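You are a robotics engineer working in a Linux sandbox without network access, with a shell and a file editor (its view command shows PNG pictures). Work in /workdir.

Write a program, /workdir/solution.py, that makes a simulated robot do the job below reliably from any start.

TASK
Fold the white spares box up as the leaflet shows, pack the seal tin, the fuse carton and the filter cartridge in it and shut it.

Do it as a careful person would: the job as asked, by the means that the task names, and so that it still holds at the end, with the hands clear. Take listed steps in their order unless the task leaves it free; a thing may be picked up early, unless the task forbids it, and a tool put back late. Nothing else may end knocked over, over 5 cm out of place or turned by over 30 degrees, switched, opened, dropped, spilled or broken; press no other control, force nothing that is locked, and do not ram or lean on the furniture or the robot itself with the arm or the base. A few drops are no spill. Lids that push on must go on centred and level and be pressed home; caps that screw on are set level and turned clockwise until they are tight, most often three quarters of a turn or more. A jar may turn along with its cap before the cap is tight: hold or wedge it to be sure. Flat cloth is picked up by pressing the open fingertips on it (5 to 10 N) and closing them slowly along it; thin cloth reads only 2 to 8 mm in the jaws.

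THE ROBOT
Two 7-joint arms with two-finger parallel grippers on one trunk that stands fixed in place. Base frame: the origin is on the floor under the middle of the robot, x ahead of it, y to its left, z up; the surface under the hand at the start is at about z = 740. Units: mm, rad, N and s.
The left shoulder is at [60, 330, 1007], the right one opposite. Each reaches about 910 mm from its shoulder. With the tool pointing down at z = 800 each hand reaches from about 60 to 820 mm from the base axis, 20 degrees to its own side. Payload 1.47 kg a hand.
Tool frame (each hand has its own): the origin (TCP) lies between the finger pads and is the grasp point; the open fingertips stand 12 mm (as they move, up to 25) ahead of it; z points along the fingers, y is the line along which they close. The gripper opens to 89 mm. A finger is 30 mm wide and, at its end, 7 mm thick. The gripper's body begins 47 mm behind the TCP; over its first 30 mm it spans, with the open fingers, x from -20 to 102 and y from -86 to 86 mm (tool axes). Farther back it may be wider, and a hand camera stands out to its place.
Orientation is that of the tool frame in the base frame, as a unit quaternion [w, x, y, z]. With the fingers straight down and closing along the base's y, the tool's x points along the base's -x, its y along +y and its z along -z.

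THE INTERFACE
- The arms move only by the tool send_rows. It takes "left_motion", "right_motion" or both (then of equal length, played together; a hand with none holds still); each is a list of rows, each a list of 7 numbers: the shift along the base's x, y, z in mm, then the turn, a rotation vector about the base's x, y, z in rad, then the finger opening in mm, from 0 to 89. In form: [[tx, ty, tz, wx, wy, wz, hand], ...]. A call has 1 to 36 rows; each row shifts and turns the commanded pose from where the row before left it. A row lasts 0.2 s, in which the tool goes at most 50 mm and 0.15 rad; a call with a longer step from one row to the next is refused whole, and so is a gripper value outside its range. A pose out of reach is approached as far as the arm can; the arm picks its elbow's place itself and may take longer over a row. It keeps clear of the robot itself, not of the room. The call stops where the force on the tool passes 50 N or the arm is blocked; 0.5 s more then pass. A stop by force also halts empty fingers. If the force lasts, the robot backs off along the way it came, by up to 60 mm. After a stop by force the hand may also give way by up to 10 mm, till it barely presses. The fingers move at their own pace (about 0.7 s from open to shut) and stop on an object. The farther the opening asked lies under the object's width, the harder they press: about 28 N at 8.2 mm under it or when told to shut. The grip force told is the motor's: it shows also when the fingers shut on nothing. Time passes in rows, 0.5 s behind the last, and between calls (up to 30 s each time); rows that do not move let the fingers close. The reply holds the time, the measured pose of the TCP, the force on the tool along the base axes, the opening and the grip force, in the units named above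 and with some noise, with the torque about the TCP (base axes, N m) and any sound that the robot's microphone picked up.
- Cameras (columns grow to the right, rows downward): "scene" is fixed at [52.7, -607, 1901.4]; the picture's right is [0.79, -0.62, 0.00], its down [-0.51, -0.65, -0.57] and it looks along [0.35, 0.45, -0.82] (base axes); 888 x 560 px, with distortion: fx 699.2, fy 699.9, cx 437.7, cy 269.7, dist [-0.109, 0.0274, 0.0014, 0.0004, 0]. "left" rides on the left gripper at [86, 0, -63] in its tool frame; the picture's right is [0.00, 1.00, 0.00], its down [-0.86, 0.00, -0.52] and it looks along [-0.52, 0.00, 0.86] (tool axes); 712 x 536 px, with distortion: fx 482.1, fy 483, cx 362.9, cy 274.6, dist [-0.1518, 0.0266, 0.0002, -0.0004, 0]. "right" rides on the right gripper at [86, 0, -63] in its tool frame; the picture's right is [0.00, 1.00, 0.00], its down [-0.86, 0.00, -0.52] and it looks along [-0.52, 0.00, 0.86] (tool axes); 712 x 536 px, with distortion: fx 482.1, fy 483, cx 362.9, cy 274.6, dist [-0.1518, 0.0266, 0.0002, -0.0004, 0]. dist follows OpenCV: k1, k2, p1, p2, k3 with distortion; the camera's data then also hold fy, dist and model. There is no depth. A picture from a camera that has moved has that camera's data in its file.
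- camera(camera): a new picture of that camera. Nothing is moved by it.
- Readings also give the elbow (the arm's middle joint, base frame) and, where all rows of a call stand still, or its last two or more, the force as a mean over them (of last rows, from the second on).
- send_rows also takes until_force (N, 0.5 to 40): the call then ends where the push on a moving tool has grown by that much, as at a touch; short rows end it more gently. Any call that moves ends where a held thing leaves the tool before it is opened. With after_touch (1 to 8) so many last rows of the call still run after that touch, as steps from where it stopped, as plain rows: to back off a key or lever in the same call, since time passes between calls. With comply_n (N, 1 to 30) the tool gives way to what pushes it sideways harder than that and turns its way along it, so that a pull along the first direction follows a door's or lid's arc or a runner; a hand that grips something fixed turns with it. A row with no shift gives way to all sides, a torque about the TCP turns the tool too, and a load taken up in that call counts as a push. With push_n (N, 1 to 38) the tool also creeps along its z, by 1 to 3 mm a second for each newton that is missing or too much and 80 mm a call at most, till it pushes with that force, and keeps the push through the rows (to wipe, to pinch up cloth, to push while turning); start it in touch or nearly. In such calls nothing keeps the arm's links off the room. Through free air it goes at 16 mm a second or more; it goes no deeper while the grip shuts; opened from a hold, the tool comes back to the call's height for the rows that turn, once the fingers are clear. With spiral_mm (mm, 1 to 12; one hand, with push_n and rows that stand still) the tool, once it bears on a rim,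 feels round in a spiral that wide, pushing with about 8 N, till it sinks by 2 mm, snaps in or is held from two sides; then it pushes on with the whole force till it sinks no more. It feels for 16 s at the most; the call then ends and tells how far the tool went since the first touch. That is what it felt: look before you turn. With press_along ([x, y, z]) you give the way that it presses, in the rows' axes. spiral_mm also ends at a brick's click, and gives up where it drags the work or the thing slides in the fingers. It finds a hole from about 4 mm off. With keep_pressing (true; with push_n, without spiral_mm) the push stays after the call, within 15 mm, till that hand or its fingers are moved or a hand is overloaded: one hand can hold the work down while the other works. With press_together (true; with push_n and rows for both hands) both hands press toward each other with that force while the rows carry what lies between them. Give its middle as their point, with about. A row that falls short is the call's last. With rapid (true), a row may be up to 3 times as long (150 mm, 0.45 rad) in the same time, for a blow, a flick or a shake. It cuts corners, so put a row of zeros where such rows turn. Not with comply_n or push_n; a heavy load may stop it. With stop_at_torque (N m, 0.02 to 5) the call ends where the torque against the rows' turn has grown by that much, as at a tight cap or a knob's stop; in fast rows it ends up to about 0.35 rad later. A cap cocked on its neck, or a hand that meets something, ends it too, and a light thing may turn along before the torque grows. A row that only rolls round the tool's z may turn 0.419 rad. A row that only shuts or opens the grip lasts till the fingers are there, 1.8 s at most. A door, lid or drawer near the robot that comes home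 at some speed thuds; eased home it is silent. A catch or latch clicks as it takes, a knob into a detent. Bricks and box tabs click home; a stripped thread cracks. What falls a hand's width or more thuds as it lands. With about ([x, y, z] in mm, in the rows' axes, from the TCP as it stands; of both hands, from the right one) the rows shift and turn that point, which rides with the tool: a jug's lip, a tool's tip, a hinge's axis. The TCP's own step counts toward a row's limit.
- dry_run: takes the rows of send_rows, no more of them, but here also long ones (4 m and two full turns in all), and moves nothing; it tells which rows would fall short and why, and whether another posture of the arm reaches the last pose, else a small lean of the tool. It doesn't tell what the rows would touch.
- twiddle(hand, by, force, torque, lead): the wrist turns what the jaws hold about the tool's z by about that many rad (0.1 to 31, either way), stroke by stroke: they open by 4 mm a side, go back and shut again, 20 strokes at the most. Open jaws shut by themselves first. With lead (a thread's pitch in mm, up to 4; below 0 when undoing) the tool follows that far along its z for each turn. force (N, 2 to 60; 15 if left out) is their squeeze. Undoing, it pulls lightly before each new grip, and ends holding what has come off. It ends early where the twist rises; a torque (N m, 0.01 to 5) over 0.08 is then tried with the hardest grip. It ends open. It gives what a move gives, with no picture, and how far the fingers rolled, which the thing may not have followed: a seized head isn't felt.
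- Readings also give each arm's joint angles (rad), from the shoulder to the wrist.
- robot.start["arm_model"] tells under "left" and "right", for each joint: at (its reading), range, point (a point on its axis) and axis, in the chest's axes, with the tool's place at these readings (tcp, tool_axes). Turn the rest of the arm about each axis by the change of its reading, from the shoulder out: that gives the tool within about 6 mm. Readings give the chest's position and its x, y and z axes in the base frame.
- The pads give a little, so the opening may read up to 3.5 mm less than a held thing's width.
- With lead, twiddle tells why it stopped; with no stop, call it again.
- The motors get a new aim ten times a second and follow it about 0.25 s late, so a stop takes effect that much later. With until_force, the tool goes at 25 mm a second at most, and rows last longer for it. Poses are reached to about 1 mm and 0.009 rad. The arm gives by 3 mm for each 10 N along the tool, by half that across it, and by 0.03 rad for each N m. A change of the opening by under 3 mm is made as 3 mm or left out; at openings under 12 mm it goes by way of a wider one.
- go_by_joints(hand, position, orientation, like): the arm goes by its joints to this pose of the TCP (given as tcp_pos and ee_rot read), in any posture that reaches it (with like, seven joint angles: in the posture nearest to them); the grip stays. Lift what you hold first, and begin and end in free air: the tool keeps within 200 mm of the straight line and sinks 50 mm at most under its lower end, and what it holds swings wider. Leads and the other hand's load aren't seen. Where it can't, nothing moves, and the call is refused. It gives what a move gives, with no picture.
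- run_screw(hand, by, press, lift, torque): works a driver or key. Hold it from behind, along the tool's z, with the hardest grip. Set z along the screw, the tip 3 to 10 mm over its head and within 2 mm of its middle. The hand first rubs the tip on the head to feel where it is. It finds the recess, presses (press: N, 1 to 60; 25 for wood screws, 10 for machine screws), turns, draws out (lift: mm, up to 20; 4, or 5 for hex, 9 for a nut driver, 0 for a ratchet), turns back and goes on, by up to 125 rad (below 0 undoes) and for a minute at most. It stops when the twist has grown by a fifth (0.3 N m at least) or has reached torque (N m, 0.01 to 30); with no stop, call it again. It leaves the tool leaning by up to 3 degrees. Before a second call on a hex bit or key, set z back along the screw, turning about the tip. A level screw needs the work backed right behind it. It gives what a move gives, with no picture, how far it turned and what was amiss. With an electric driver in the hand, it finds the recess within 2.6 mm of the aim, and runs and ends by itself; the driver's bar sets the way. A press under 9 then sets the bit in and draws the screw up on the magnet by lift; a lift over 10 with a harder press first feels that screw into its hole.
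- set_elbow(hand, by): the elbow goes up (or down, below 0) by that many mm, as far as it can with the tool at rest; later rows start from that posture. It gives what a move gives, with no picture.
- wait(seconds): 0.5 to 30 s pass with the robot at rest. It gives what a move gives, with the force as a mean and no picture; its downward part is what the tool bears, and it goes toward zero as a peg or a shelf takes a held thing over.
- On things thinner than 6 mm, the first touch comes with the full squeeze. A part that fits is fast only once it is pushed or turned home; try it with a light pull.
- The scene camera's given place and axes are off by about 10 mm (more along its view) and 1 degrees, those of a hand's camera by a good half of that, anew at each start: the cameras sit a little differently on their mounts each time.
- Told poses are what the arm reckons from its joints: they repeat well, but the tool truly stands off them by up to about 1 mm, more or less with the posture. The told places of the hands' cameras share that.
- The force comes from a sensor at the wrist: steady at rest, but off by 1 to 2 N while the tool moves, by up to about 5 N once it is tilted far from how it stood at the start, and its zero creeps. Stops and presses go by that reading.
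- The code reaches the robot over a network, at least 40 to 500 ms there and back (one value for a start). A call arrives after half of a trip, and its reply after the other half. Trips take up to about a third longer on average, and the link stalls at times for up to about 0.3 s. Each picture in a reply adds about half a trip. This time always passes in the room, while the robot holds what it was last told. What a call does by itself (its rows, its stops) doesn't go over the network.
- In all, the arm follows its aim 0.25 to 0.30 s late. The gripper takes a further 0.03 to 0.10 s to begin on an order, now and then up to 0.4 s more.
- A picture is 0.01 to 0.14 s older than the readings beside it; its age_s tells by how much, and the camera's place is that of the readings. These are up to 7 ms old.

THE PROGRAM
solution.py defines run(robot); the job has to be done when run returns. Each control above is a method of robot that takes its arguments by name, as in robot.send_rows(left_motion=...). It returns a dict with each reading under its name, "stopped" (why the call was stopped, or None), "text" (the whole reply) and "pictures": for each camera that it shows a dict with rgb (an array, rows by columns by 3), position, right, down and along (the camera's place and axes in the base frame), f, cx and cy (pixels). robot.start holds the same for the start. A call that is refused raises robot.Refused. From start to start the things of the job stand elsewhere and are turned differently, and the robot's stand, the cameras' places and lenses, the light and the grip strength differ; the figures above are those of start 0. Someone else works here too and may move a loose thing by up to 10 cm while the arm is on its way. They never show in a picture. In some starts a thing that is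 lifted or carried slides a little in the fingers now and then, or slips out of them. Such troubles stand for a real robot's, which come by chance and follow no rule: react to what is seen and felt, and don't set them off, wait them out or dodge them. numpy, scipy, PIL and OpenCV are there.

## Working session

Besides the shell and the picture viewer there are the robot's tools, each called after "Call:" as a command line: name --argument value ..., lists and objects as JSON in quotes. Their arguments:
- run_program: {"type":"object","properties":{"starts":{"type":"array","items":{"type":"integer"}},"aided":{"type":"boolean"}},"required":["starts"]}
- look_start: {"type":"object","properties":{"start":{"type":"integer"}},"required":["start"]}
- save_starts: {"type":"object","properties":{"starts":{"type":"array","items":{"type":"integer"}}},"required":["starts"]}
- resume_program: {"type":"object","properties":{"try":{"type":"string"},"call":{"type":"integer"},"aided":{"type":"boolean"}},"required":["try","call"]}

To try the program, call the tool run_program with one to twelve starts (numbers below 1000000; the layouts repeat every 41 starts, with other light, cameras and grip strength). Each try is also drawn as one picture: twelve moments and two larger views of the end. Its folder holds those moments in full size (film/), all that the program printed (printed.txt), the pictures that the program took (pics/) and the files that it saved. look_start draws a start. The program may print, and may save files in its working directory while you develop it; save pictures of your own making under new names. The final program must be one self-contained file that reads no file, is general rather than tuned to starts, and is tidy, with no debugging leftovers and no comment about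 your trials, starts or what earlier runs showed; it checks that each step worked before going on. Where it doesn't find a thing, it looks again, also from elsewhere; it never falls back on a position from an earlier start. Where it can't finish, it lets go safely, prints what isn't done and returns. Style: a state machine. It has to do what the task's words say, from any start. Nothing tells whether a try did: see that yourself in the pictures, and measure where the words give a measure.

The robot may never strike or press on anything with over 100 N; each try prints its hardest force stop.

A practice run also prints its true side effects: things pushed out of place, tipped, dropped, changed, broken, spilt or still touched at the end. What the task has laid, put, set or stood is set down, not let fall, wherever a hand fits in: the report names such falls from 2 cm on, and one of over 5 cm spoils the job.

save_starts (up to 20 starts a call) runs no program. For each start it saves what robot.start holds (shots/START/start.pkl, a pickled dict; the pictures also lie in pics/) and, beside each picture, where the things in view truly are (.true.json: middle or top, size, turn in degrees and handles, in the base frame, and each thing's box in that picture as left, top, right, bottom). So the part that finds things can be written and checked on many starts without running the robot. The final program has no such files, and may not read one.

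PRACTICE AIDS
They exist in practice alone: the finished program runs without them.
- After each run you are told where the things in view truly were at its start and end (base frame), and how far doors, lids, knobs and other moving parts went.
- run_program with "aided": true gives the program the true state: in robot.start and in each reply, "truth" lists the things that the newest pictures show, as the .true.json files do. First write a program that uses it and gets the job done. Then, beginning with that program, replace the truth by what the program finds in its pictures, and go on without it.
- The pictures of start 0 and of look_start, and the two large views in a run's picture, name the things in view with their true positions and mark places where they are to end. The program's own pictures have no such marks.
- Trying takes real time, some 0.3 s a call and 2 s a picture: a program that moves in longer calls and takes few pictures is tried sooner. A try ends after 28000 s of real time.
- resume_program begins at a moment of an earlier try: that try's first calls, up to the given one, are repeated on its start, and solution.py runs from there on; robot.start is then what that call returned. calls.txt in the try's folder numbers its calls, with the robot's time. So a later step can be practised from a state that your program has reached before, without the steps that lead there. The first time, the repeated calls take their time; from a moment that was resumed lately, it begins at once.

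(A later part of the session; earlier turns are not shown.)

```bash
cd /workdir; ls; ls runs | tail -5; cat src/a_base.py
```

```text
__pycache__
dev
pics
runs
shots
solution.py
src
start0
tmp
032_start0
033_start0
034_start0
035_start0
036_start0
"""Folds the white spares box, packs the three spares into it and shuts it."""
import re
from collections import namedtuple

import cv2
import numpy as np
from scipy.optimize import least_squares
from scipy.spatial.transform import Rotation

# ---------------------------------------------------------------- geometry

X, Y, Z = np.eye(3)
TABLE = 740.0
HANDS = ('left', 'right')
OUTWARD = {'left': 1, 'right': -1}
STIFFNESS = 1.6                         # N/mm, of a fingertip in contact

Pose = namedtuple('Pose', 'p R g')      # TCP, tool axes, finger opening


class Trouble(Exception):
    """A step did not work."""


def vec(*v):
    return np.array(v, float)


def unit(v):
    v = np.asarray(v, float)
    return v / np.linalg.norm(v)


def sin(deg):
    return np.sin(np.radians(deg))


def cos(deg):
    return np.cos(np.radians(deg))


def wrap(deg):
    return (deg + 180) % 360 - 180


def turn(axis, deg):
    return Rotation.from_rotvec(unit(axis) * np.radians(deg)).as_matrix()


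def axes(z, x):
    """Axes with the given z, and x as near to the given one as can be."""
    z = unit(z)
    x = unit(x - z * (x @ z))
    return np.column_stack([x, np.cross(z, x), z])


def leaning(toward, deg):
    """Finger direction of a hand whose wrist leans over that way."""
    return -toward * sin(deg) - Z * cos(deg)


def tip_ahead(g):
    """How far the fingertips stand ahead of the TCP at this opening."""
    return float(np.interp(g, [0, 10, 30, 50, 70, 89], [24.6, 25, 24.9, 22.8, 19, 12.1]))


def tip_of(pose, finger=None):
    """Point between the fingertips, or the pad's tip of the finger on the side `finger`."""
    across = 0 if finger is None else np.sign(pose.R[:, 1] @ finger) * pose.g / 2
    return pose.p + pose.R @ vec(0, across, tip_ahead(pose.g))


def tip_at(point, R, g, finger=None):
    """The pose that brings tip_of to this point."""
    return Pose(point - tip_of(Pose(np.zeros(3), R, g), finger), R, g)


def moved(pose, by, g=None):
    return Pose(pose.p + by, pose.R, pose.g if g is None else g)


def stretch(hand, pose):
    """Distance from shoulder to wrist that a pose takes; the arm has 649 mm."""
    arm = pose.p - 247 * pose.R[:, 2] - vec(60, 330 * OUTWARD[hand], 1007)
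    along = arm @ pose.R[:, 2]
    return np.hypot(along, np.sqrt(arm @ arm - along ** 2) - 76)


class Place:
    """Where the box lies: the middle of its base, A toward the lid, L to the left of that."""

    def __init__(self, x, y, deg, z=TABLE):
        self.o, self.deg = vec(x, y, z), deg
        self.R = turn(Z, deg)
        self.A, self.L = self.R[:, 0], self.R[:, 1]

    def at(self, a, l, z=0):
        return self.o + self.R @ vec(a, l, z)

    def local(self, p):
        return (p - self.o) @ self.R


# ---------------------------------------------------------------- arms

class Arms:
    """Moves the hands along lists of poses and keeps what they were last told."""

    def __init__(self, robot):
        self.robot = robot
        self.read = dict(robot.start)
        self.aim, self.strain = {}, {}
        for hand in HANDS:
            self.aim[hand] = self.pose(hand)._replace(g=min(89.0, self.width(hand)))

    def pose(self, hand):
        w, x, y, z = self.read[hand + '_ee_rot']
        return Pose(vec(*self.read[hand + '_tcp_pos']), Rotation.from_quat([x, y, z, w]).as_matrix(),
                    self.width(hand))

    def width(self, hand):
        return self.read[hand + '_width']

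    def force(self, hand):
        return vec(*self.read[hand + '_wrist_force'])

    def sync(self, hand):
        self.aim[hand] = self.pose(hand)._replace(g=self.aim[hand].g)

    def note(self, reply):
        self.read.update(reply)
        for hand in HANDS:
            if any(key.startswith(hand + ' hand out of reach') for key in reply):
                self.sync(hand)
                raise Trouble('the %s hand cannot reach there' % hand)
        return reply

    def wait(self, seconds=0.5):
        self.note(self.robot.wait(seconds=seconds))

    def _stations(self, paths, step, swing):
        """The poses after each row, with equally many for both hands."""
        legs = max(len(path) for path in paths.values())
        paths = {h: [self.aim[h], *path] + [path[-1]] * (legs - len(path)) for h, path in paths.items()}
        out = {h: [] for h in paths}
        for i in range(legs):
            spin = {h: Rotation.from_matrix(p[i + 1].R @ p[i].R.T).as_rotvec() for h, p in paths.items()}
            rows = max(max(np.linalg.norm(p[i + 1].p - p[i].p) / step, np.linalg.norm(spin[h]) / swing)
                       for h, p in paths.items())
            rows = max(1, int(np.ceil(rows - 1e-6)))
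            for h, p in paths.items():
                a, b = p[i], p[i + 1]
                for t in np.arange(1, rows + 1) / rows:
                    R = Rotation.from_rotvec(spin[h] * t).as_matrix() @ a.R
                    out[h].append(Pose(a.p + (b.p - a.p) * t, R, a.g + (b.g - a.g) * t))
        return out

    @staticmethod
    def _rows(start, stations):
        return [[float(v) for v in (*(b.p - a.p), *Rotation.from_matrix(b.R @ a.R.T).as_rotvec(), b.g)]
                for a, b in zip([start, *stations], stations)]

    def send(self, paths, step=40, swing=0.14, rest=0, **options):
        """Plays the paths ({hand: poses}); gives the reason of a stop and what was left undone."""
        todo = self._stations(paths, step, swing)
        todo = {h: s + s[-1:] * rest for h, s in todo.items()}
        while any(todo.values()):
            rows = {h + '_motion': self._rows(self.aim[h], s[:36]) for h, s in todo.items()}
            why = self.note(self.robot.send_rows(**rows, **options))['stopped']
            if why:
                row = re.search(r'row (\d+)', why)
                done = int(row.group(1)) - 1 if row else 0
                for h, s in todo.items():
                    self.aim[h] = s[min(done, len(s) - 1)]
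                    if "on the row's line" in why:
                        way = s[-1].p - s[0].p
                        way = way / max(np.linalg.norm(way), 1e-6)
                        self.aim[h] = moved(self.aim[h], way * ((self.pose(h).p - self.aim[h].p) @ way))
                    else:
                        self.sync(h)
                return why, {h: s[done:] for h, s in todo.items()}
            for h, s in todo.items():
                self.aim[h] = s[:36][-1]
            todo = {h: s[36:] for h, s in todo.items()}
        return None, todo

    def follow(self, paths, **options):
        """Plays the paths to their end; a flap that slips off the fingers is no reason to stop."""
        for _ in range(6):
            why, paths = self.send(paths, **options)
            if why is None:
                return
            if 'left the tool' not in why:
                break
        raise Trouble('the arm was stopped ' + why)

    def go(self, hand, *path, **options):
        self.follow({hand: list(path)}, **options)

    def shift(self, hand, by, g=None, **options):
        self.go(hand, moved(self.aim[hand], by, g), **options)

    def touch(self, hand, way, reach, force=2.0, step=0.8):
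        """Creeps along `way` until something is felt; tells whether it was."""
        why, _ = self.send({hand: [moved(self.aim[hand], way * reach)]}, step=step, until_force=force)
        return why is not None

    def press(self, hand, force):
        """Presses straight down, and keeps on pressing until this hand is moved."""
        free, ease = self.force(hand), np.zeros(3)
        self.strain[hand] = -Z * force / STIFFNESS
        for rows in (4, 3, 2):
            self.note(self.robot.send_rows(
                **{hand + '_motion': [[*(ease / rows).tolist(), 0, 0, 0, float(self.aim[hand].g)]] * rows},
                push_n=force, keep_pressing=True, press_along=[0.0, 0.0, -1.0]))
            self.strain[hand] += ease
            sideways = (self.force(hand) - free) * vec(1, 1, 0)
            if np.linalg.norm(sideways) < 2:
                break
            ease = sideways / STIFFNESS
        self.sync(hand)

    def release(self, hand):
        """Takes a press back the way it was built up, so that nothing is dragged along."""
        if hand in self.strain:
            self.shift(hand, Z * 8 - self.strain.pop(hand), step=12)
            self.sync(hand)

    @staticmethod
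    def heading(hand, R):
        """Which way the camera side points, counted without a jump over the wrist's whole range."""
        upright = Rotation.align_vectors([-Z], [R[:, 2]])[0].apply(R[:, 0])
        shift = 25 * OUTWARD[hand]
        return wrap(np.degrees(np.arctan2(upright[1], upright[0])) + shift) - shift

    def route(self, hand, goal, over):
        """Up to the height `over`, across, and down to the goal."""
        start = self.aim[hand]
        a, b = (moved(p, Z * max(0, TABLE + over - tip_of(p)[2])) for p in (start, goal))
        first, last = self.heading(hand, a.R), self.heading(hand, b.R)
        path = [a]
        for t in (0.25, 0.5, 0.75):
            z = unit(a.R[:, 2] * (1 - t) + b.R[:, 2] * t)
            level = axes(-Z, turn(Z, first + (last - first) * t) @ X)
            R = Rotation.align_vectors([z], [-Z])[0].as_matrix() @ level
            path.append(Pose(a.p + (b.p - a.p) * t, R, a.g + (b.g - a.g) * t))
        return path + [b, goal]

    def travel(self, goals, over=90):
        """Takes the hands ({hand: pose}) through free air."""
        for hand in goals:
            self.release(hand)
        self.follow({h: self.route(h, goal, over) for h, goal in goals.items()}, step=48, swing=0.145)
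        for hand in goals:
            self.sync(hand)
```

```bash
cd /workdir; cat src/c_fold.py; cat src/d_lid.py; cat src/dbg.py
```

```text
# ---------------------------------------------------------------- folding

Flap = namedtuple('Flap', 'hinge out length')    # a point under the crease, the way out, crease to edge
MID = 1.5                                        # height of the creases over the table


def hand_on(box, side):
    return 'left' if side * box.L[1] > 0 else 'right'


def far(box):
    return box.A * np.sign(box.A[0])


def pad_pose(flap, camera, out, z, lean, g, finger=1):
    """The tip of the outer (or, with -1, the inner) pad at this place beside a flap's crease."""
    R = axes(leaning(flap.out, lean), camera)
    return tip_at(flap.hinge + flap.out * out + Z * z, R, g, flap.out * finger)


def over_edge(flap, camera):
    return pad_pose(flap, camera, flap.length + 5, 25, 5, 45)


def over_hold(point, toward, lean, camera, g):
    return tip_at(point + Z * 25, axes(leaning(toward, lean), camera), g)


def hold(arms, hand, above, force=26):
    arms.go(hand, moved(above, -Z * 13), step=12)
    arms.press(hand, force)
    show(arms,'hold',hand)


def bear_on(arms, hand, way, push, free):
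    """Moves on along `way` until the finger pushes with about that force."""
    for _ in range(4):
        felt = (free - arms.force(hand)) @ way
        if abs(felt - push) < 1.2:
            return
        arms.shift(hand, way * np.clip((push - felt) / STIFFNESS, -4, 5), step=2)


def roll_up(arms, hand, flap, camera, top=50):
    """Takes the pad, and by friction the edge that it bears on, up round the flap's crease."""
    start = tip_of(arms.aim[hand], flap.out) - flap.hinge
    radius, floor, g = start @ flap.out, start[2], arms.aim[hand].g
    show(arms,'edge r%.1f z%.1f'%(radius,floor),hand)
    arms.go(hand, *(pad_pose(flap, camera, radius * cos(t), floor + radius * sin(t), 5 + t / 4, g)
                    for t in np.arange(5, top + 1, 5)), step=6)
    show(arms,'lifted',hand)
    return floor


def lift_flap(arms, hand, flap, camera, push):
    """Lays a pad against the edge of a flap that lies flat, and rolls it up."""
    arms.go(hand, pad_pose(flap, camera, flap.length + 5, 4, 5, 45), step=12)
    free = arms.force(hand)
    arms.touch(hand, -Z, 7)
    arms.shift(hand, -flap.out * (5 + push / STIFFNESS), step=2.5)
    bear_on(arms, hand, -flap.out, push, free)
    return roll_up(arms, hand, flap, camera), free


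def fold_over(arms, hand, flap, camera, top, g=45):
    """Lets a lifted flap sink back, gets under its edge and pushes it round to the angle `top`."""
    r = flap.length
    arms.go(hand, pad_pose(flap, camera, r * cos(50) + 10, r * sin(50) + 6, 15, g),
            pad_pose(flap, camera, r + 8, 30, 10, g), pad_pose(flap, camera, r + 6, 3.5, 10, g), step=14)
    show(arms,'sunk',hand)
    def pushing(t):
        lean = np.interp(t, [40, 90, 150], [10, 18, 28])
        under = np.interp(t, [20, 80, 110, 150], [11, 14, 13, 6])
        if t > 90 - lean:
            out, z = (r - under) * cos(t), (r - under) * sin(t)
        else:
            out, z = r * cos(t) - under * sin(lean), r * sin(t) - under * cos(lean)
        return pad_pose(flap, camera, out + MID * sin(t), max(3.5, MID + z - MID * cos(t)), lean,
                        np.interp(t, [90, 130], [g, 14]))

    arms.go(hand, *map(pushing, np.arange(10, min(top, 140) + 1, 10)), step=8)
    if top > 140:
        arms.go(hand, pushing(top), step=2)
    show(arms,'over',hand)


def let_go(arms, hand, flap, camera):
    arms.go(hand, pad_pose(flap, camera, -22, flap.length - 14, 25, 20), pad_pose(flap, camera, 2, flap.length - 5, 20, 45),
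            pad_pose(flap, camera, 22, flap.length + 8, 20, 45), step=12)
    show(arms,'free',hand)


def ear_pose(box, side, end, along, inward, back=0):
    """The inner pad's tip beside an ear's crease, with the outer finger just outside the side wall."""
    out = box.L * side
    g = max(12, (inward + 7) / cos(22))
    point = box.at(end * (63 + along), side * (81.5 - inward), max(8, 3.5 + g * sin(22)))
    R = axes(leaning(out, 22), far(box))
    return tip_at(point - R[:, 2] * back, R, g, -out)


def over_ear(box, side, end):
    return ear_pose(box, side, end, 56, -36, 65)


def fold_ear(arms, hand, box, side, end):
    """Sweeps an ear round with the inner finger, while the outer one backs the side wall."""
    arms.go(hand, ear_pose(box, side, end, 56, -36, 2), step=15)
    path = [(56, -10), (54, 6), (47, 20), (37, 30), (22, 37), (0, 37), (-22, 31), (-38, 23)]
    arms.go(hand, *(ear_pose(box, side, end, *p) for p in path[:3]), step=9)
    show(arms,'ear0',hand,box)
    arms.go(hand, *(ear_pose(box, side, end, *p) for p in path[3:]), step=9)
    show(arms,'ear',hand,box)
    path = [(-38, 34), (-20, 40), (-20, 40, 55)]
    arms.go(hand, *(ear_pose(box, side, end, *p) for p in path), step=14)
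    show(arms,'earfree',hand,box)


def straighten(arms, hand, box, side):
    wall = Flap(box.at(0, side * 81.5), box.L * side, 49.5)
    path = [(30, 60), (24, 35), (0, 35), (20, 38), (24, 70)]
    arms.go(hand, *(pad_pose(wall, far(box), *p, 20, 30) for p in path), step=15)
    show(arms,'straight',hand,box)


def raise_front(arms, hand, box, camera):
    wall = Flap(box.at(-66.5, 0), -box.A, 58)
    flap = Flap(box.at(-118, 0), -box.A, 52.5)
    floor, free = lift_flap(arms, hand, flap, camera, 8)
    fold_over(arms, hand, flap, camera, 110)
    arms.go(hand, pad_pose(wall, camera, 63, 34, 8, 65), pad_pose(wall, camera, 63, 5, 5, 65), step=9)
    arms.go(hand, pad_pose(wall, camera, 63, floor + 0.3, 5, 65), step=2)
    show(arms,'flap up',hand,box)
    arms.shift(hand, box.A * 9, step=2.5)
    bear_on(arms, hand, box.A, 9, free)
    roll_up(arms, hand, wall, camera)
    fold_over(arms, hand, wall, camera, 90, 65)
    arms.go(hand, pad_pose(wall, camera, 45, 45, 20, 65), pad_pose(wall, camera, 60, 100, 20, 65), step=15)
    show(arms,'front free',hand,box)


def ears_pose(box, z, g):
    return tip_at(box.at(68, 0, z), axes(leaning(box.A, 15), box.A), g)


def hold_sides(arms, hand, box):
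    """Presses both back ears down, which stands the sides upright and levels the front ears."""
    arms.go(hand, ears_pose(box, 60, 89), step=12)
    arms.go(hand, ears_pose(box, 55, 86), ears_pose(box, 49.5, 70), step=1.5)
    show(arms,'on ears',hand,box)
    arms.press(hand, 13)
    show(arms,'ears held',hand,box)


def roll_front(arms, hand, box, camera):
    wall = Flap(box.at(-66.5, 0), -box.A, 58)

    def inner(out, z, lean, g):
        return pad_pose(wall, camera, out, z, lean, g, -1)

    def round_crease(t, r):
        out, z = -8 - r * cos(t) - 1.5 * sin(t), 53 - r * sin(t) + 1.5 * cos(t)
        lean = np.interp(t, [0, 30, 65], [30, 22, 0])
        return inner(out, z, lean, (2.5 - out) / cos(lean))

    arms.go(hand, inner(66, 112, 25, 60), inner(66, 74, 25, 60), step=25)
    arms.go(hand, *(inner(*p, 28, 62) for p in [(48, 74), (24, 78), (0, 78), (-25, 75), (-44, 68)]), step=7)
    show(arms,'push',hand,box)
    for w in ([(-10, 43), (0, 43)], [(10, 42.5), (20, 42)], [(30, 41), (40, 40)], [(50, 39), (60, 38)], [(70, 37)], [(80, 36)]):
        arms.go(hand, *(round_crease(*p) for p in w), step=5)
        show(arms,'push%s'%(w[-1],),hand,box)
    arms.robot.camera(camera=hand)
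    arms.go(hand, inner(-4.5, 18, 0, 0), step=3, rest=3)
    show(arms,'squeezed',hand,box)
    arms.robot.camera(camera=hand)
    arms.go(hand, inner(-14, 18, 0, 20), rest=2)
    show(arms,'open',hand,box)
    arms.robot.camera(camera=hand)


# ---------------------------------------------------------------- the lid

def on_front_wall(box, z, g):
    return tip_at(box.at(-62.5, 0, z), axes(-Z, -box.L), g)


def pinch_front(arms, hand, box):
    arms.go(hand, on_front_wall(box, 31, 32), step=12)
    arms.go(hand, on_front_wall(box, 31, 0), rest=3)
    show(arms,'pinch',hand,box)


def unpinch(arms, hand):
    arms.shift(hand, 0 * Z, 32, rest=1)
    arms.shift(hand, Z * 40, step=20)


def stick(box, a, z, lean):
    """Shut fingers, with the edge of their tip that faces the front wall at this place."""
    R = axes(leaning(box.A, lean), far_side(box))
    return tip_at(box.at(a, 0, z) + R[:, 1] * np.sign(R[:, 1] @ box.A) * 7, R, 0)


def far_side(box):
    return box.L * np.sign(box.L[0])


def behind_lid(box, t, r):
    """Fingertips on the outside of the lid, r from its crease, when it has swung by t degrees."""
    wall = min(t, 90)
    lean = np.interp(t, [20, 50, 90, 160], [45, 45, 30, 10])
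    a = 66.5 + 51 * cos(wall) + r * cos(t) + MID * sin(t)
    z = MID + 51 * sin(wall) + r * sin(t) - MID * cos(t)
    if t + lean < 90:
        under = 119.5 - r
        a, z = a + under * (cos(t) - sin(lean)), z + under * (sin(t) - cos(lean))
    return stick(box, a, z, lean)


def on_wing(box, side, t, g, back=0):
    """The hand round a wing of the lid, when lid and back wall have swung up together by t degrees."""
    swing = turn(-box.L, t)
    R = swing @ axes(leaning(box.A, 45), box.A)
    point = box.at(66.5, 0, MID) + swing @ (box.A * 108 + box.L * side * 75 + Z * 21)
    return tip_at(point - R[:, 2] * back, R, 3)._replace(g=g)


def shoehorn(box, z):
    """Fingers over the front wall, their inner edge standing a little over its inner face."""
    R = axes(leaning(-box.A, 15), -box.A)
    return tip_at(box.at(-53.5, 0, z) + R[:, 0] * 15, R, 40)

# ---- development aids
_calls=[0]; _prev=[]
def spy(robot):
    class S:
        start=robot.start; Refused=robot.Refused
        def __getattr__(s,n):
            f=getattr(robot,n)
            def g(**kw):
                r=f(**kw); _calls[0]+=1
                import pickle
                with open('log.pkl','ab') as fh: pickle.dump((_calls[0],n,kw,{k:v for k,v in r.items() if k not in('pictures','text')}),fh)
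                if 'truth' in r: S.truth=r['truth']
                for l in r.get('text','').split('\n'):
                    if re.search('sound|heard|click|thud|crack',l): print('   SOUND',_calls[0],l[:100])
                if r.get('stopped') and 'as much as was asked' not in r['stopped']: print('   STOP',_calls[0],r['stopped'][:90])
                return r
            return g
    S.truth=robot.start.get('truth',[]); global SPY; SPY=S
    return S()
def truth(): return {t['name']:t for t in SPY.truth}
def true_place():
    t=truth()['white spares box']; return Place(t['centre'][0],t['centre'][1],wrap(t['yaw']+90))
def ang():
    T=truth()
    s=' '.join('%s=%.0f'%(''.join(w[0] for w in n.split()[3:]).upper() if len(n.split())>4 else n.split()[3],t['now']) for n,t in sorted(T.items()) if 'now' in t and abs(t['now'])>=1)
    b=T.get('white spares box')
    return s+(' @%.0f,%.0f,%.0f'%(*b['centre'][:2],wrap(b['yaw']+90))+(' TILT%s'%b['tilt'] if b['tilt'] else '') if b else '')
def show(arms,tag,hands=HANDS,box=None):
    s='%s #%d t%.0f'%(tag,_calls[0],arms.read['time_s'])
    for h in ([hands] if isinstance(hands,str) else hands):
        R=box.R if box else np.eye(3)
        f=lambda v:','.join('%.1f'%x for x in v)
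        s+=' |%s e=%s f=%s w=%.1f'%(h[0],f((arms.pose(h).p-arms.aim[h].p)@R),f(arms.force(h)@R),arms.width(h))
    a=ang().split(); print(s,'|',' '.join(w for w in a if w not in _prev)); _prev[:]=a
```

```bash
cd /workdir; cat dev/e7.py; cat dev/r.py; cat dev/mk.sh; cat dev/clear.py; cat dev/lg.py
```

```text
def sides(robot,arms):
    for side in (-1,1):
        box=true_place()
        hand=hand_on(box,side); other=hand_on(box,-side); out=box.L*side
        flap=Flap(box.at(0,side*81.5),out,49.5)
        above=over_hold(box.at(0,-side*12,0),-out,25,-out,50)
        if side==-1: arms.travel({hand:tip_at(box.at(0,side*160,200),axes(-Z,far(box)),45),other:tip_at(box.at(0,-side*100,200),axes(-Z,-out),50)})
        arms.travel({hand:over_edge(flap,far(box)),other:above})
        hold(arms,other,above)
        lift_flap(arms,hand,flap,far(box),10)
        fold_over(arms,hand,flap,far(box),156); let_go(arms,hand,flap,far(box))
        robot.camera(camera=hand)
def ears(robot,arms):
    for side in (1,-1):
        box=true_place()
        hand=hand_on(box,side); other=hand_on(box,-side); out=box.L*side
        if side==-1:
            above=over_hold(box.at(0,-side*12,0),-out,25,-out,50)
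            arms.travel({hand:over_ear(box,side,-1),other:above}); hold(arms,other,above)
        for end in (-1,1):
            box=true_place()
            arms.travel({hand:over_ear(box,side,end)},over=75)
            fold_ear(arms,hand,box,side,end)
        straighten(arms,hand,box,side)
        robot.camera(camera=hand)
def front(robot,arms):
    box=true_place(); side=-1
    hand=hand_on(box,side); other=hand_on(box,-side); out=box.L*side
    flap=Flap(box.at(-118,0),-box.A,53.5)
    above=over_hold(box.at(32,0,0),box.A,30,-out,0)
    arms.travel({hand:tip_at(box.at(-150,side*130,130),axes(-Z,out),45)})
    arms.travel({hand:over_edge(flap,out),other:above}); hold(arms,other,above,28)
    robot.camera(camera=hand)
    raise_front(arms,hand,box,out)
    roll_front(arms,hand,box,out)
def wings(robot,arms,top=170):
    for side in (1,-1):
        box=true_place()
        hand=hand_on(box,side); other=hand_on(box,-side); out=box.L*side
        flap=Flap(box.at(188,side*75),out,43.5)
        above=over_hold(box.at(152,-side*15,0),-out,25,-out,50)
        if side==1: arms.travel({hand:tip_at(box.at(100,side*160,150),axes(-Z,far(box)),45),other:tip_at(box.at(0,-side*100,150),axes(-Z,-out),50)})
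        arms.travel({hand:over_edge(flap,far(box)),other:above})
        hold(arms,other,above)
        lift_flap(arms,hand,flap,far(box),10)
        fold_over(arms,hand,flap,far(box),top); let_go(arms,hand,flap,far(box))
        robot.camera(camera=hand)
    box=true_place()
    flap=Flap(box.at(237,side*20),box.A,42)
    arms.travel({hand:over_edge(flap,out)})
    robot.camera(camera=hand)
    lift_flap(arms,hand,flap,out,10)
    fold_over(arms,hand,flap,out,180); let_go(arms,hand,flap,out)
    robot.camera(camera=hand)
SPOTS={'seal tin':(-14,33,50),'fuse carton':(34,0,56),'filter cartridge':(-14,-36,44)}
def pack(robot,arms):
    hand='right'; box=true_place()
    arms.travel({'left':tip_at(vec(400,330,950),axes(-Z,X),60),'right':tip_at(vec(430,-150,950),axes(-Z,X),60)})
    robot.camera(camera=hand); T=truth()
    for name,(a,l,w) in SPOTS.items():
        t=T[name]; p=vec(*t['centre'][:2],TABLE)
        cam=X if name!='fuse carton' else turn(Z,t['yaw']+90)@X
        R=axes(-Z,cam*np.sign(cam[0]))
        arms.travel({hand:tip_at(p+Z*35,R,w+22)})
        arms.go(hand,tip_at(p+Z*7,R,w)._replace(g=w+22),step=12)
        arms.shift(hand,0*Z,w-9,rest=3)
        show(arms,'grip '+name,hand)
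        R=axes(-Z,far(box))
        arms.travel({hand:tip_at(box.at(a,l,70),R,w)._replace(g=w-9)})
        arms.go(hand,tip_at(box.at(a,l,14),R,w)._replace(g=w-9),step=12)
        arms.touch(hand,-Z,7)
        show(arms,'down z%.1f'%box.local(tip_of(arms.pose(hand)))[2],hand)
        arms.shift(hand,0*Z,w+6,rest=1)
        arms.shift(hand,Z*70,step=20)
    robot.camera(camera=hand); T=truth()
    for n in SPOTS: print(n,true_place().local(vec(*T[n]['centre'])).round(1))
def turn_box(robot,arms,goal):
    box=true_place(); hand='right'
    arms.travel({hand:on_front_wall(box,70,32)}); pinch_front(arms,hand,box)
    path=[]
    for t in np.linspace(0,1,10)[1:]:
        o=box.o+(goal.o-box.o)*t
        path.append(on_front_wall(Place(o[0],o[1],box.deg+wrap(goal.deg-box.deg)*t),31,0))
    arms.go(hand,*path,step=12,swing=0.07)
    show(arms,'turned',hand)
    unpinch(arms,hand); robot.camera(camera=hand)
def creases(robot,arms):
    box=true_place()
    above=over_hold(box.at(135,0,0),-box.A,30,-box.A,56)
    for k,(flap,cam,top) in enumerate([(Flap(box.at(191,75),box.L,43.5),box.A,172),(Flap(box.at(191,-75),-box.L,43.5),box.A,172),(Flap(box.at(237,0),box.A,42),far_side(box),182)]):
        if k==0:
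            arms.travel({'left':over_edge(flap,cam),'right':above}); hold(arms,'right',above)
        else: arms.travel({'left':over_edge(flap,cam)})
        lift_flap(arms,'left',flap,cam,10)
        fold_over(arms,'left',flap,cam,top); let_go(arms,'left',flap,cam)
        robot.camera(camera='left')
def lid_up(robot,arms):
    box=true_place(); cam=far_side(box)
    lid=Flap(box.at(66.5,0),box.A,172)
    arms.travel({'right':on_front_wall(box,70,32),'left':pad_pose(lid,cam,177,55,5,45)}); pinch_front(arms,'right',box)
    floor,free=lift_flap(arms,'left',lid,cam,5)
    arms.go('left',pad_pose(lid,cam,172*cos(50)+15,172*sin(50)+10,15,70),pad_pose(lid,cam,165,135,15,70),step=15)
    show(arms,'sunk','left',box)
    arms.travel({'left':stick(box,262,60,45)},over=130)
    arms.go('left',stick(box,250,14,45),behind_lid(box,10,100),step=15)
    show(arms,'under','left',box)
    for w in ([20,30,40],[50,60,70],[80,90,100]):
        arms.go('left',*(behind_lid(box,t,100) for t in w),step=14)
        show(arms,'lid%d'%w[-1],HANDS,box)
    arms.shift('right',0*Z,32,rest=1)
    arms.go('right',on_front_wall(box,65,32),tip_at(box.at(-150,0,80),axes(leaning(-box.A,30),-box.L),0),step=20)
    robot.camera(camera='right'); print('MARK',_calls[0])
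def lid_down(robot,arms):
    box=true_place()
    for w in ([110,120,130],[140,150],[155],[160],[165],[170],[175],[180],[183]):
        arms.go('left',*(behind_lid(box,t,np.interp(t,[100,150],[100,106])) for t in w),step=6)
        show(arms,'lid%d'%w[-1],'left',box)
        if w[-1] in (150,160,183): robot.camera(camera='right')
    arms.shift('left',Z*40,step=6)
    show(arms,'off','left',box)
    arms.wait(3); robot.camera(camera='right')
    show(arms,'off','left',box)
def lid_up(robot,arms):
    box=true_place()
    above=on_wing(box,1,0,30,55)
    arms.travel({'right':moved(on_front_wall(box,70,32),-box.L*55),'left':above})
    arms.go('right', moved(on_front_wall(box, 31, 32),-box.L*55), step=12)
    arms.go('left',on_wing(box,1,0,30),step=12)
    arms.follow({'left':[on_wing(box,1,0,0)],'right':[moved(on_front_wall(box, 31, 0),-box.L*55)]},rest=4)
    robot.camera(camera='left');robot.camera(camera='scene')
    show(arms,'pinched',HANDS,box)
    for w in ([5],[10],[15,20],[25,30],[40,50],[60,70],[80,90],[95]):
        arms.go('left',*(on_wing(box,1,t,0) for t in w),step=10,swing=0.07)
        show(arms,'lid%d m=%s'%(w[-1],np.round(vec(*arms.read['left_moment'])@box.R,2)),HANDS,box)
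    robot.camera(camera='scene')
    arms.go('left',*(on_wing(box,1,t,0) for t in (80,70,60,50)),step=12,swing=0.1)
    arms.go('left',on_wing(box,1,50,30),rest=2)
    arms.go('left',on_wing(box,1,50,30,60),step=15)
    show(arms,'free',HANDS,box)
    robot.camera(camera='scene')
def lid_up2(robot,arms):
    box=Place(451,20,90)
    arms.go('left',*(on_wing(box,1,t,0) for t in (58,66)),step=12,swing=0.1)
    show(arms,'top',HANDS,box)
    arms.go('left',*(on_wing(box,1,t,0) for t in (55,45,35)),step=12,swing=0.1)
    arms.go('left',on_wing(box,1,35,30),rest=2)
    arms.go('left',on_wing(box,1,35,30,60),step=15)
    robot.camera(camera='scene');robot.camera(camera='left')
    show(arms,'free',HANDS,box)
    arms.travel({'left':stick(box,255,75,45)},over=170)
    robot.camera(camera='left')
    arms.go('left',stick(box,235,55,45),behind_lid(box,24,102),step=15)
    show(arms,'under','left',box)
    for w in ([30,40],[50,60],[70,80],[90],[100]):
        arms.go('left',*(behind_lid(box,t,100) for t in w),step=14)
        show(arms,'lid%d'%w[-1],HANDS,box)
    robot.camera(camera='scene'); print('MARK',_calls[0])
def lid_down(robot,arms):
    box=Place(451,20,90)
    arms.go('left',*(behind_lid(box,t,100) for t in (90,75,60,45)),step=20)
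    arms.shift('right',0*Z,32,rest=1); arms.shift('right',Z*40)
    above=over_hold(box.at(-58.5,0,57),-box.A,32,-box.L,0)
    arms.travel({'right':above}); hold(arms,'right',above,22)
    robot.camera(camera='scene'); robot.camera(camera='right')
    R=lambda t:np.interp(t,[100,150],[98,105])
    for w in ([60,75,90],[100,110],[120,130],[140]):
        arms.go('left',*(behind_lid(box,t,R(t)) for t in w),step=14)
        show(arms,'lid%d'%w[-1],HANDS,box)
    arms.release('right'); arms.shift('right',-box.A*50+Z*10)
    show(arms,'off',HANDS,box); print('MARK',_calls[0])
    for w in ([150],[155],[160],[165],[170],[175],[180],[183]):
        arms.go('left',*(behind_lid(box,t,R(t)) for t in w),step=5)
        show(arms,'lid%d'%w[-1],'left',box)
        if w[-1] in (150,160,183): robot.camera(camera='right')
    arms.shift('left',Z*40,step=6)
    show(arms,'off','left',box)
    arms.wait(3); robot.camera(camera='scene')
    show(arms,'off','left',box)
def lid_down(robot,arms):
    box=Place(451,20,90)
    arms.go('left',*(behind_lid(box,t,100) for t in (90,75,60,45)),step=20)
    arms.shift('right',0*Z,32,rest=1); arms.shift('right',Z*40)
    above=shoehorn(box,57+22)
    arms.travel({'right':above}); hold(arms,'right',above,20)
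    print(box.local(tip_of(arms.pose('right'))-arms.pose('right').R[:,0]*15))
    robot.camera(camera='scene'); robot.camera(camera='right')
    R=lambda t:np.interp(t,[100,150],[98,105])
    for w in ([60,75,90],[100,110,120,130],[140,148]):
        arms.go('left',*(behind_lid(box,t,R(t)) for t in w),step=14)
        show(arms,'lid%d'%w[-1],HANDS,box)
    print('MARK',_calls[0])
    for w in ([153],[157],[161],[165],[169]):
        why,_=arms.send({'left':[behind_lid(box,t,R(t)) for t in w]},step=4,until_force=9)
        show(arms,'lid%d %s'%(w[-1],why),HANDS,box)
        if why: robot.camera(camera='right'); return
    robot.camera(camera='right')
    arms.release('right'); arms.shift('right',-box.A*50+Z*10)
    show(arms,'off',HANDS,box); print('MARK',_calls[0])
    for w in ([173],[177],[180],[183],[186]):
        why,_=arms.send({'left':[behind_lid(box,t,R(t)) for t in w]},step=4,until_force=9)
        show(arms,'lid%d %s'%(w[-1],why),'left',box)
        if why: break
    robot.camera(camera='right')
    arms.shift('left',Z*50,step=6)
    show(arms,'off','left',box)
    arms.wait(3); robot.camera(camera='scene')
    show(arms,'off','left',box)

def run(robot):
    robot=spy(robot); arms=Arms(robot)
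    arms.aim={h:p._replace(g=0) for h,p in arms.aim.items()}
    lid_down(robot,arms)
#!/bin/bash
cd /workdir; cat src/a_base.py src/dbg.py $(ls src/[b-d]_*.py) "$@" > solution.py; python -m py_compile solution.py
# hand-hand clearance from a run's log.pkl
import sys,pickle,glob,numpy as np
exec(open('/workdir/dev/geo.py').read())
f=glob.glob(sys.argv[1]+'/**/log.pkl',recursive=True)[0]; L=[]
with open(f,'rb') as fh:
    while True:
        try: L.append(pickle.load(fh))
        except EOFError: break
last=None; lim=float(sys.argv[2]) if len(sys.argv)>2 else 15
for n,name,kw,r in L:
    if name=='send_rows' and last:
        P={h:[np.array(last[h+'_tcp_pos']),q2R(last[h+'_ee_rot']),last[h+'_width']] for h in('left','right')}
        N=max(len(kw.get(h+'_motion',[])) for h in P); best=(99,)
        for i in range(N):
            for h in P:
                if h+'_motion' in kw:
                    w=kw[h+'_motion'][i]; P[h]=[P[h][0]+w[:3],Rot.from_rotvec(w[3:6]).as_matrix()@P[h][1],w[6]]
            c=clearance(hand_world(P['left']),hand_world(P['right']),lim)
            if c[0]<best[0]: best=(*c,i,N)
        if best[0]<lim: print(n,best)
    if 'left_tcp_pos' in r: last=r
import sys,pickle,glob,numpy as np
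f=glob.glob(sys.argv[1]+'/**/log.pkl',recursive=True)[0]; L=[]
with open(f,'rb') as fh:
    while True:
        try: L.append(pickle.load(fh))
        except EOFError: break
if __name__=='__main__':
  a,b=int(sys.argv[2]),int(sys.argv[3]); hs=sys.argv[4:] or ['left','right']
  for n,name,kw,r in L:
    if a<=n<=b and 'left_tcp_pos' in r:
        print(n,name[:4],r['time_s'],[k for k in kw if 'motion' not in k],*[(h[0],len(kw.get(h+'_motion',[])),r[h+'_tcp_pos'],r[h+'_wrist_force'],r[h+'_width']) for h in hs])
```

```bash
cd /workdir; cat dev/geo.py; cat dev/cam.py; ls runs/036_start0 runs/036_start0/pics; cat runs/036_start0/printed.txt; ls runs/035_start0/pics; cat runs/035_start0/printed.txt
```

```text
# offline geometry: hand model, box model, clearance
import numpy as np, itertools
exec(open('/workdir/dev/lib.py').read())
def _box(x0,x1,y0,y1,z0,z1): return np.array(list(itertools.product((x0,x1),(y0,y1),(z0,z1))),float)
def hand_parts(g):
    t=tipz(g); h=g/2; P={}
    ky=np.interp(g,[0,45,89],[52,71,86]); kz=np.interp(g,[0,45,89],[-38,-50,-66])
    for s,n in ((1,'+'),(-1,'-')):
        M=np.array([1,s,1])
        P['finger'+n]=np.vstack([_box(-15,15,h,h+7,t-38,t),_box(-8,8,h,h+13,t-38,t-8)])*M
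        P['link'+n]=np.array([[x,y,z] for x in(-14,14) for y,z in((h+2,t-38),(h+16,t-44),(ky,kz+3),(ky,kz-5),(45,-70),(12,-50))])*M
    P['body']=np.vstack([_box(-28,28,-53,53,-48,-60),_box(-37,37,-45,45,-150,-140)])
    P['bbox']=_box(-58,-30,-18,18,-118,-76)
    P['cam']=np.array([[x,y,z] for y in(-16,16) for x,z in((68,-72),(88,-59),(110,-85),(88,-100))],float)
    P['stalk']=np.array([[x,y,z] for y in(-8,8) for x,z in((78,-82),(85,-95),(33,-110),(33,-125))],float)
    P['wrist']=np.array([[40*cd(a),40*sd(a),z] for a in range(0,360,45) for z in(-150,-290)])
    return P
def hand_world(pose):
    p,R,g=pose; return {k:v@R.T+p for k,v in hand_parts(g).items()}
def gjk(A,B):
    """distance between convex hulls (0 if they overlap)"""
    from scipy.optimize import nnls
    D=(A[:,None]-B[None]).reshape(-1,3)
    w,_=nnls(np.vstack([D.T,np.full(len(D),1e3)]),np.array([0,0,0,1e3]))
    return float(np.linalg.norm(D.T@w/w.sum()))
def clearance(PA,PB,far=60):
    best=(far,None,None)
    for a,A in PA.items():
        for b,B in PB.items():
            gap=np.maximum(A.min(0)-B.max(0),B.min(0)-A.max(0)).clip(0)
            if np.linalg.norm(gap)>=best[0]: continue
            d=gjk(A,B)
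            if d<best[0]: best=(round(d,1),a,b)
    return best
import json, numpy as np, cv2
from PIL import Image
def load(path):
    d=json.load(open(path.replace('.png','.json')))
    d={k:(np.array(v,float) if isinstance(v,list) else v) for k,v in d.items()}
    d['rgb']=np.array(Image.open(path).convert('RGB')); return d
def project(c,P):
    P=np.asarray(P,float)-c['position']
    z=P@c['along']; x=P@c['right']/z; y=P@c['down']/z
    k1,k2,p1,p2,k3=c['dist']; r2=x*x+y*y; k=1+k1*r2+k2*r2**2+k3*r2**3
    u=x*k+2*p1*x*y+p2*(r2+2*x*x); v=y*k+p1*(r2+2*y*y)+2*p2*x*y
    uv=np.stack([c['f']*u+c['cx'],c['fy']*v+c['cy']],-1)
    uv[(z<1)|(r2>1.6)]=-1000
    return uv
def rays(c,uv):
    K=np.array([[c['f'],0,c['cx']],[0,c['fy'],c['cy']],[0,0,1]])
    n=cv2.undistortPointsIter(np.asarray(uv,float).reshape(-1,1,2),K,c['dist'],None,None,(3,30,1e-9)).reshape(-1,2)
    return n[:,:1]*c['right']+n[:,1:]*c['down']+c['along']
def onplane(c,uv,z):
    d=rays(c,uv); return c['position']+d*((z-c['position'][2])/d[:,2])[:,None]
def rectify(c,o,ex,ey,xr,yr,s):
    xs=np.arange(xr[0],xr[1],1/s); ys=np.arange(yr[0],yr[1],1/s)
    P=np.asarray(o)+xs[None,:,None]*np.asarray(ex)+ys[:,None,None]*np.asarray(ey)
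    uv=project(c,P).astype(np.float32)
    return cv2.remap(c['rgb'],uv[...,0],uv[...,1],cv2.INTER_CUBIC)
runs/036_start0:
calls.txt
film
film.png
log.pkl
pics
printed.txt
solution.py

runs/036_start0/pics:
272_scene.json
272_scene.png
280_scene.json
280_scene.png
281_right.json
281_right.png
286_right.json
286_right.png
hold #7 t467 |r e=0.0,0.0,0.0 f=-0.7,-1.0,18.4 w=41.3 | BW=44 FW=90 IW=94 LS=89 lid=5 LF=93 RBE=86 RFE=90 RLW=90 RS=89 WT=85 @451,20,90
[-52.20321259  -0.83034967  57.06325945]
lid90 #10 t471 |l e=0.4,-0.2,-0.2 f=-0.5,-0.8,0.4 w=0.0 |r e=-0.2,-0.2,-0.1 f=-1.3,1.5,20.2 w=41.3 | BW=83 LLW=91 lid=10 RBE=89
lid130 #11 t474 |l e=-0.0,-0.0,0.8 f=0.6,-1.0,0.8 w=0.0 |r e=-0.7,-0.3,-0.2 f=-2.0,1.5,20.6 w=41.7 | BW=90 LBE=90 lid=37 RFE=91 TILT2
lid148 #12 t475 |l e=0.9,-0.4,2.2 f=3.2,0.6,4.5 w=0.0 |r e=-1.6,-0.5,-0.3 f=-3.5,1.2,19.3 w=41.7 | lid=55 RFE=90 TILT1
MARK 12
lid153 stopped in row 3 (left hand): the force on the tool changed by as much as was asked (hand on the other arm); the commanded pose now lies on the row's line, as far along as the tool got #13 t477 |l e=0.0,-1.5,-0.0 f=3.8,0.3,2.5 w=0.0 |r e=-1.5,-0.6,-0.2 f=-3.7,1.0,18.9 w=41.3 | FW=89 lid=56 RBE=90 @452,20,90
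271_scene.json
271_scene.png
279_scene.json
279_scene.png
280_right.json
280_right.png
288_right.json
288_right.png
291_right.json
291_right.png
hold #7 t465 |r e=0.0,0.0,0.0 f=-0.2,0.6,19.1 w=0.0 | BW=44 FW=90 IW=94 LLW=91 LS=89 lid=5 LF=93 RBE=86 RFE=90 RS=89 WT=86 @451,20,90
lid90 #10 t469 |l e=0.2,0.1,-0.0 f=-0.3,-0.1,0.6 w=0.0 |r e=0.2,-0.1,-0.4 f=-0.1,2.3,22.6 w=0.0 | BW=83 IW=92 lid=10 RFE=91 RLW=90 WT=88
lid110 #11 t470 |l e=0.4,0.3,0.3 f=0.2,0.1,0.9 w=0.0 |r e=-0.1,-0.3,-0.3 f=-0.6,2.2,22.4 w=0.0 | BW=90 IW=91 lid=18 TILT1
lid130 #12 t472 |l e=0.5,0.4,0.6 f=0.5,-1.0,0.9 w=0.0 |r e=-0.3,-0.3,-0.3 f=-0.6,2.2,22.4 w=0.0 | lid=38
lid140 #13 t474 |l e=-0.4,0.7,0.5 f=0.4,-0.4,1.0 w=0.0 |r e=0.1,-0.4,-0.4 f=-0.0,2.0,22.3 w=0.0 | lid=48
off #15 t476 |l e=-0.0,0.3,0.6 f=-0.3,-0.1,1.5 w=0.0 |r e=-0.2,-0.0,0.6 f=0.6,-0.1,0.1 w=0.0 | FW=89 LBE=90 RFE=90 WT=89 @452,19,90
MARK 15
lid150 #16 t478 |l e=0.3,0.5,0.6 f=-0.7,0.3,1.3 w=0.0 | lid=57 RS=89 @452,14,90
lid155 #18 t480 |l e=0.2,-0.3,0.2 f=-0.5,-0.1,1.3 w=0.0 | lid=62 @452,13,90
lid160 #19 t481 |l e=-0.2,0.1,0.1 f=-1.3,-0.0,1.5 w=0.0 | lid=67 @451,12,90
lid165 #21 t483 |l e=1.1,-0.9,5.3 f=2.2,2.3,9.1 w=0.0 | LBE=90 lid=69 @452,11,90
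lid170 #22 t484 |l e=-0.1,-3.4,13.5 f=5.3,4.4,22.8 w=0.0 | LF=92 @455,7,90
lid175 #23 t485 |l e=-1.3,-5.2,22.1 f=7.8,6.3,35.2 w=0.0 | IW=90 LF=91 WT=90 @456,5,90
   STOP 24 stopped in row 2 (left hand): the force on the tool passed its limit at 54 N (the readings
Traceback (most recent call last):
  File "solution.py", line 701, in run
    lid_down(robot,arms)
    ~~~~~~~~^^^^^^^^^^^^
  File "solution.py", line 690, in lid_down
    arms.go('left',*(behind_lid(box,t,R(t)) for t in w),step=5)
    ~~~~~~~^^^^^^^^^^^^^^^^^^^^^^^^^^^^^^^^^^^^^^^^^^^^^^^^^^^^
  File "solution.py", line 198, in go
    self.follow({hand: list(path)}, **options)
    ~~~~~~~~~~~^^^^^^^^^^^^^^^^^^^^^^^^^^^^^^^
  File "solution.py", line 195, in follow
    raise Trouble('the arm was stopped ' + why)
<run_path>.Trouble: the arm was stopped stopped in row 2 (left hand): the force on the tool passed its limit at 54 N (the readings are from after the stop); the commanded pose is now the measured one
```

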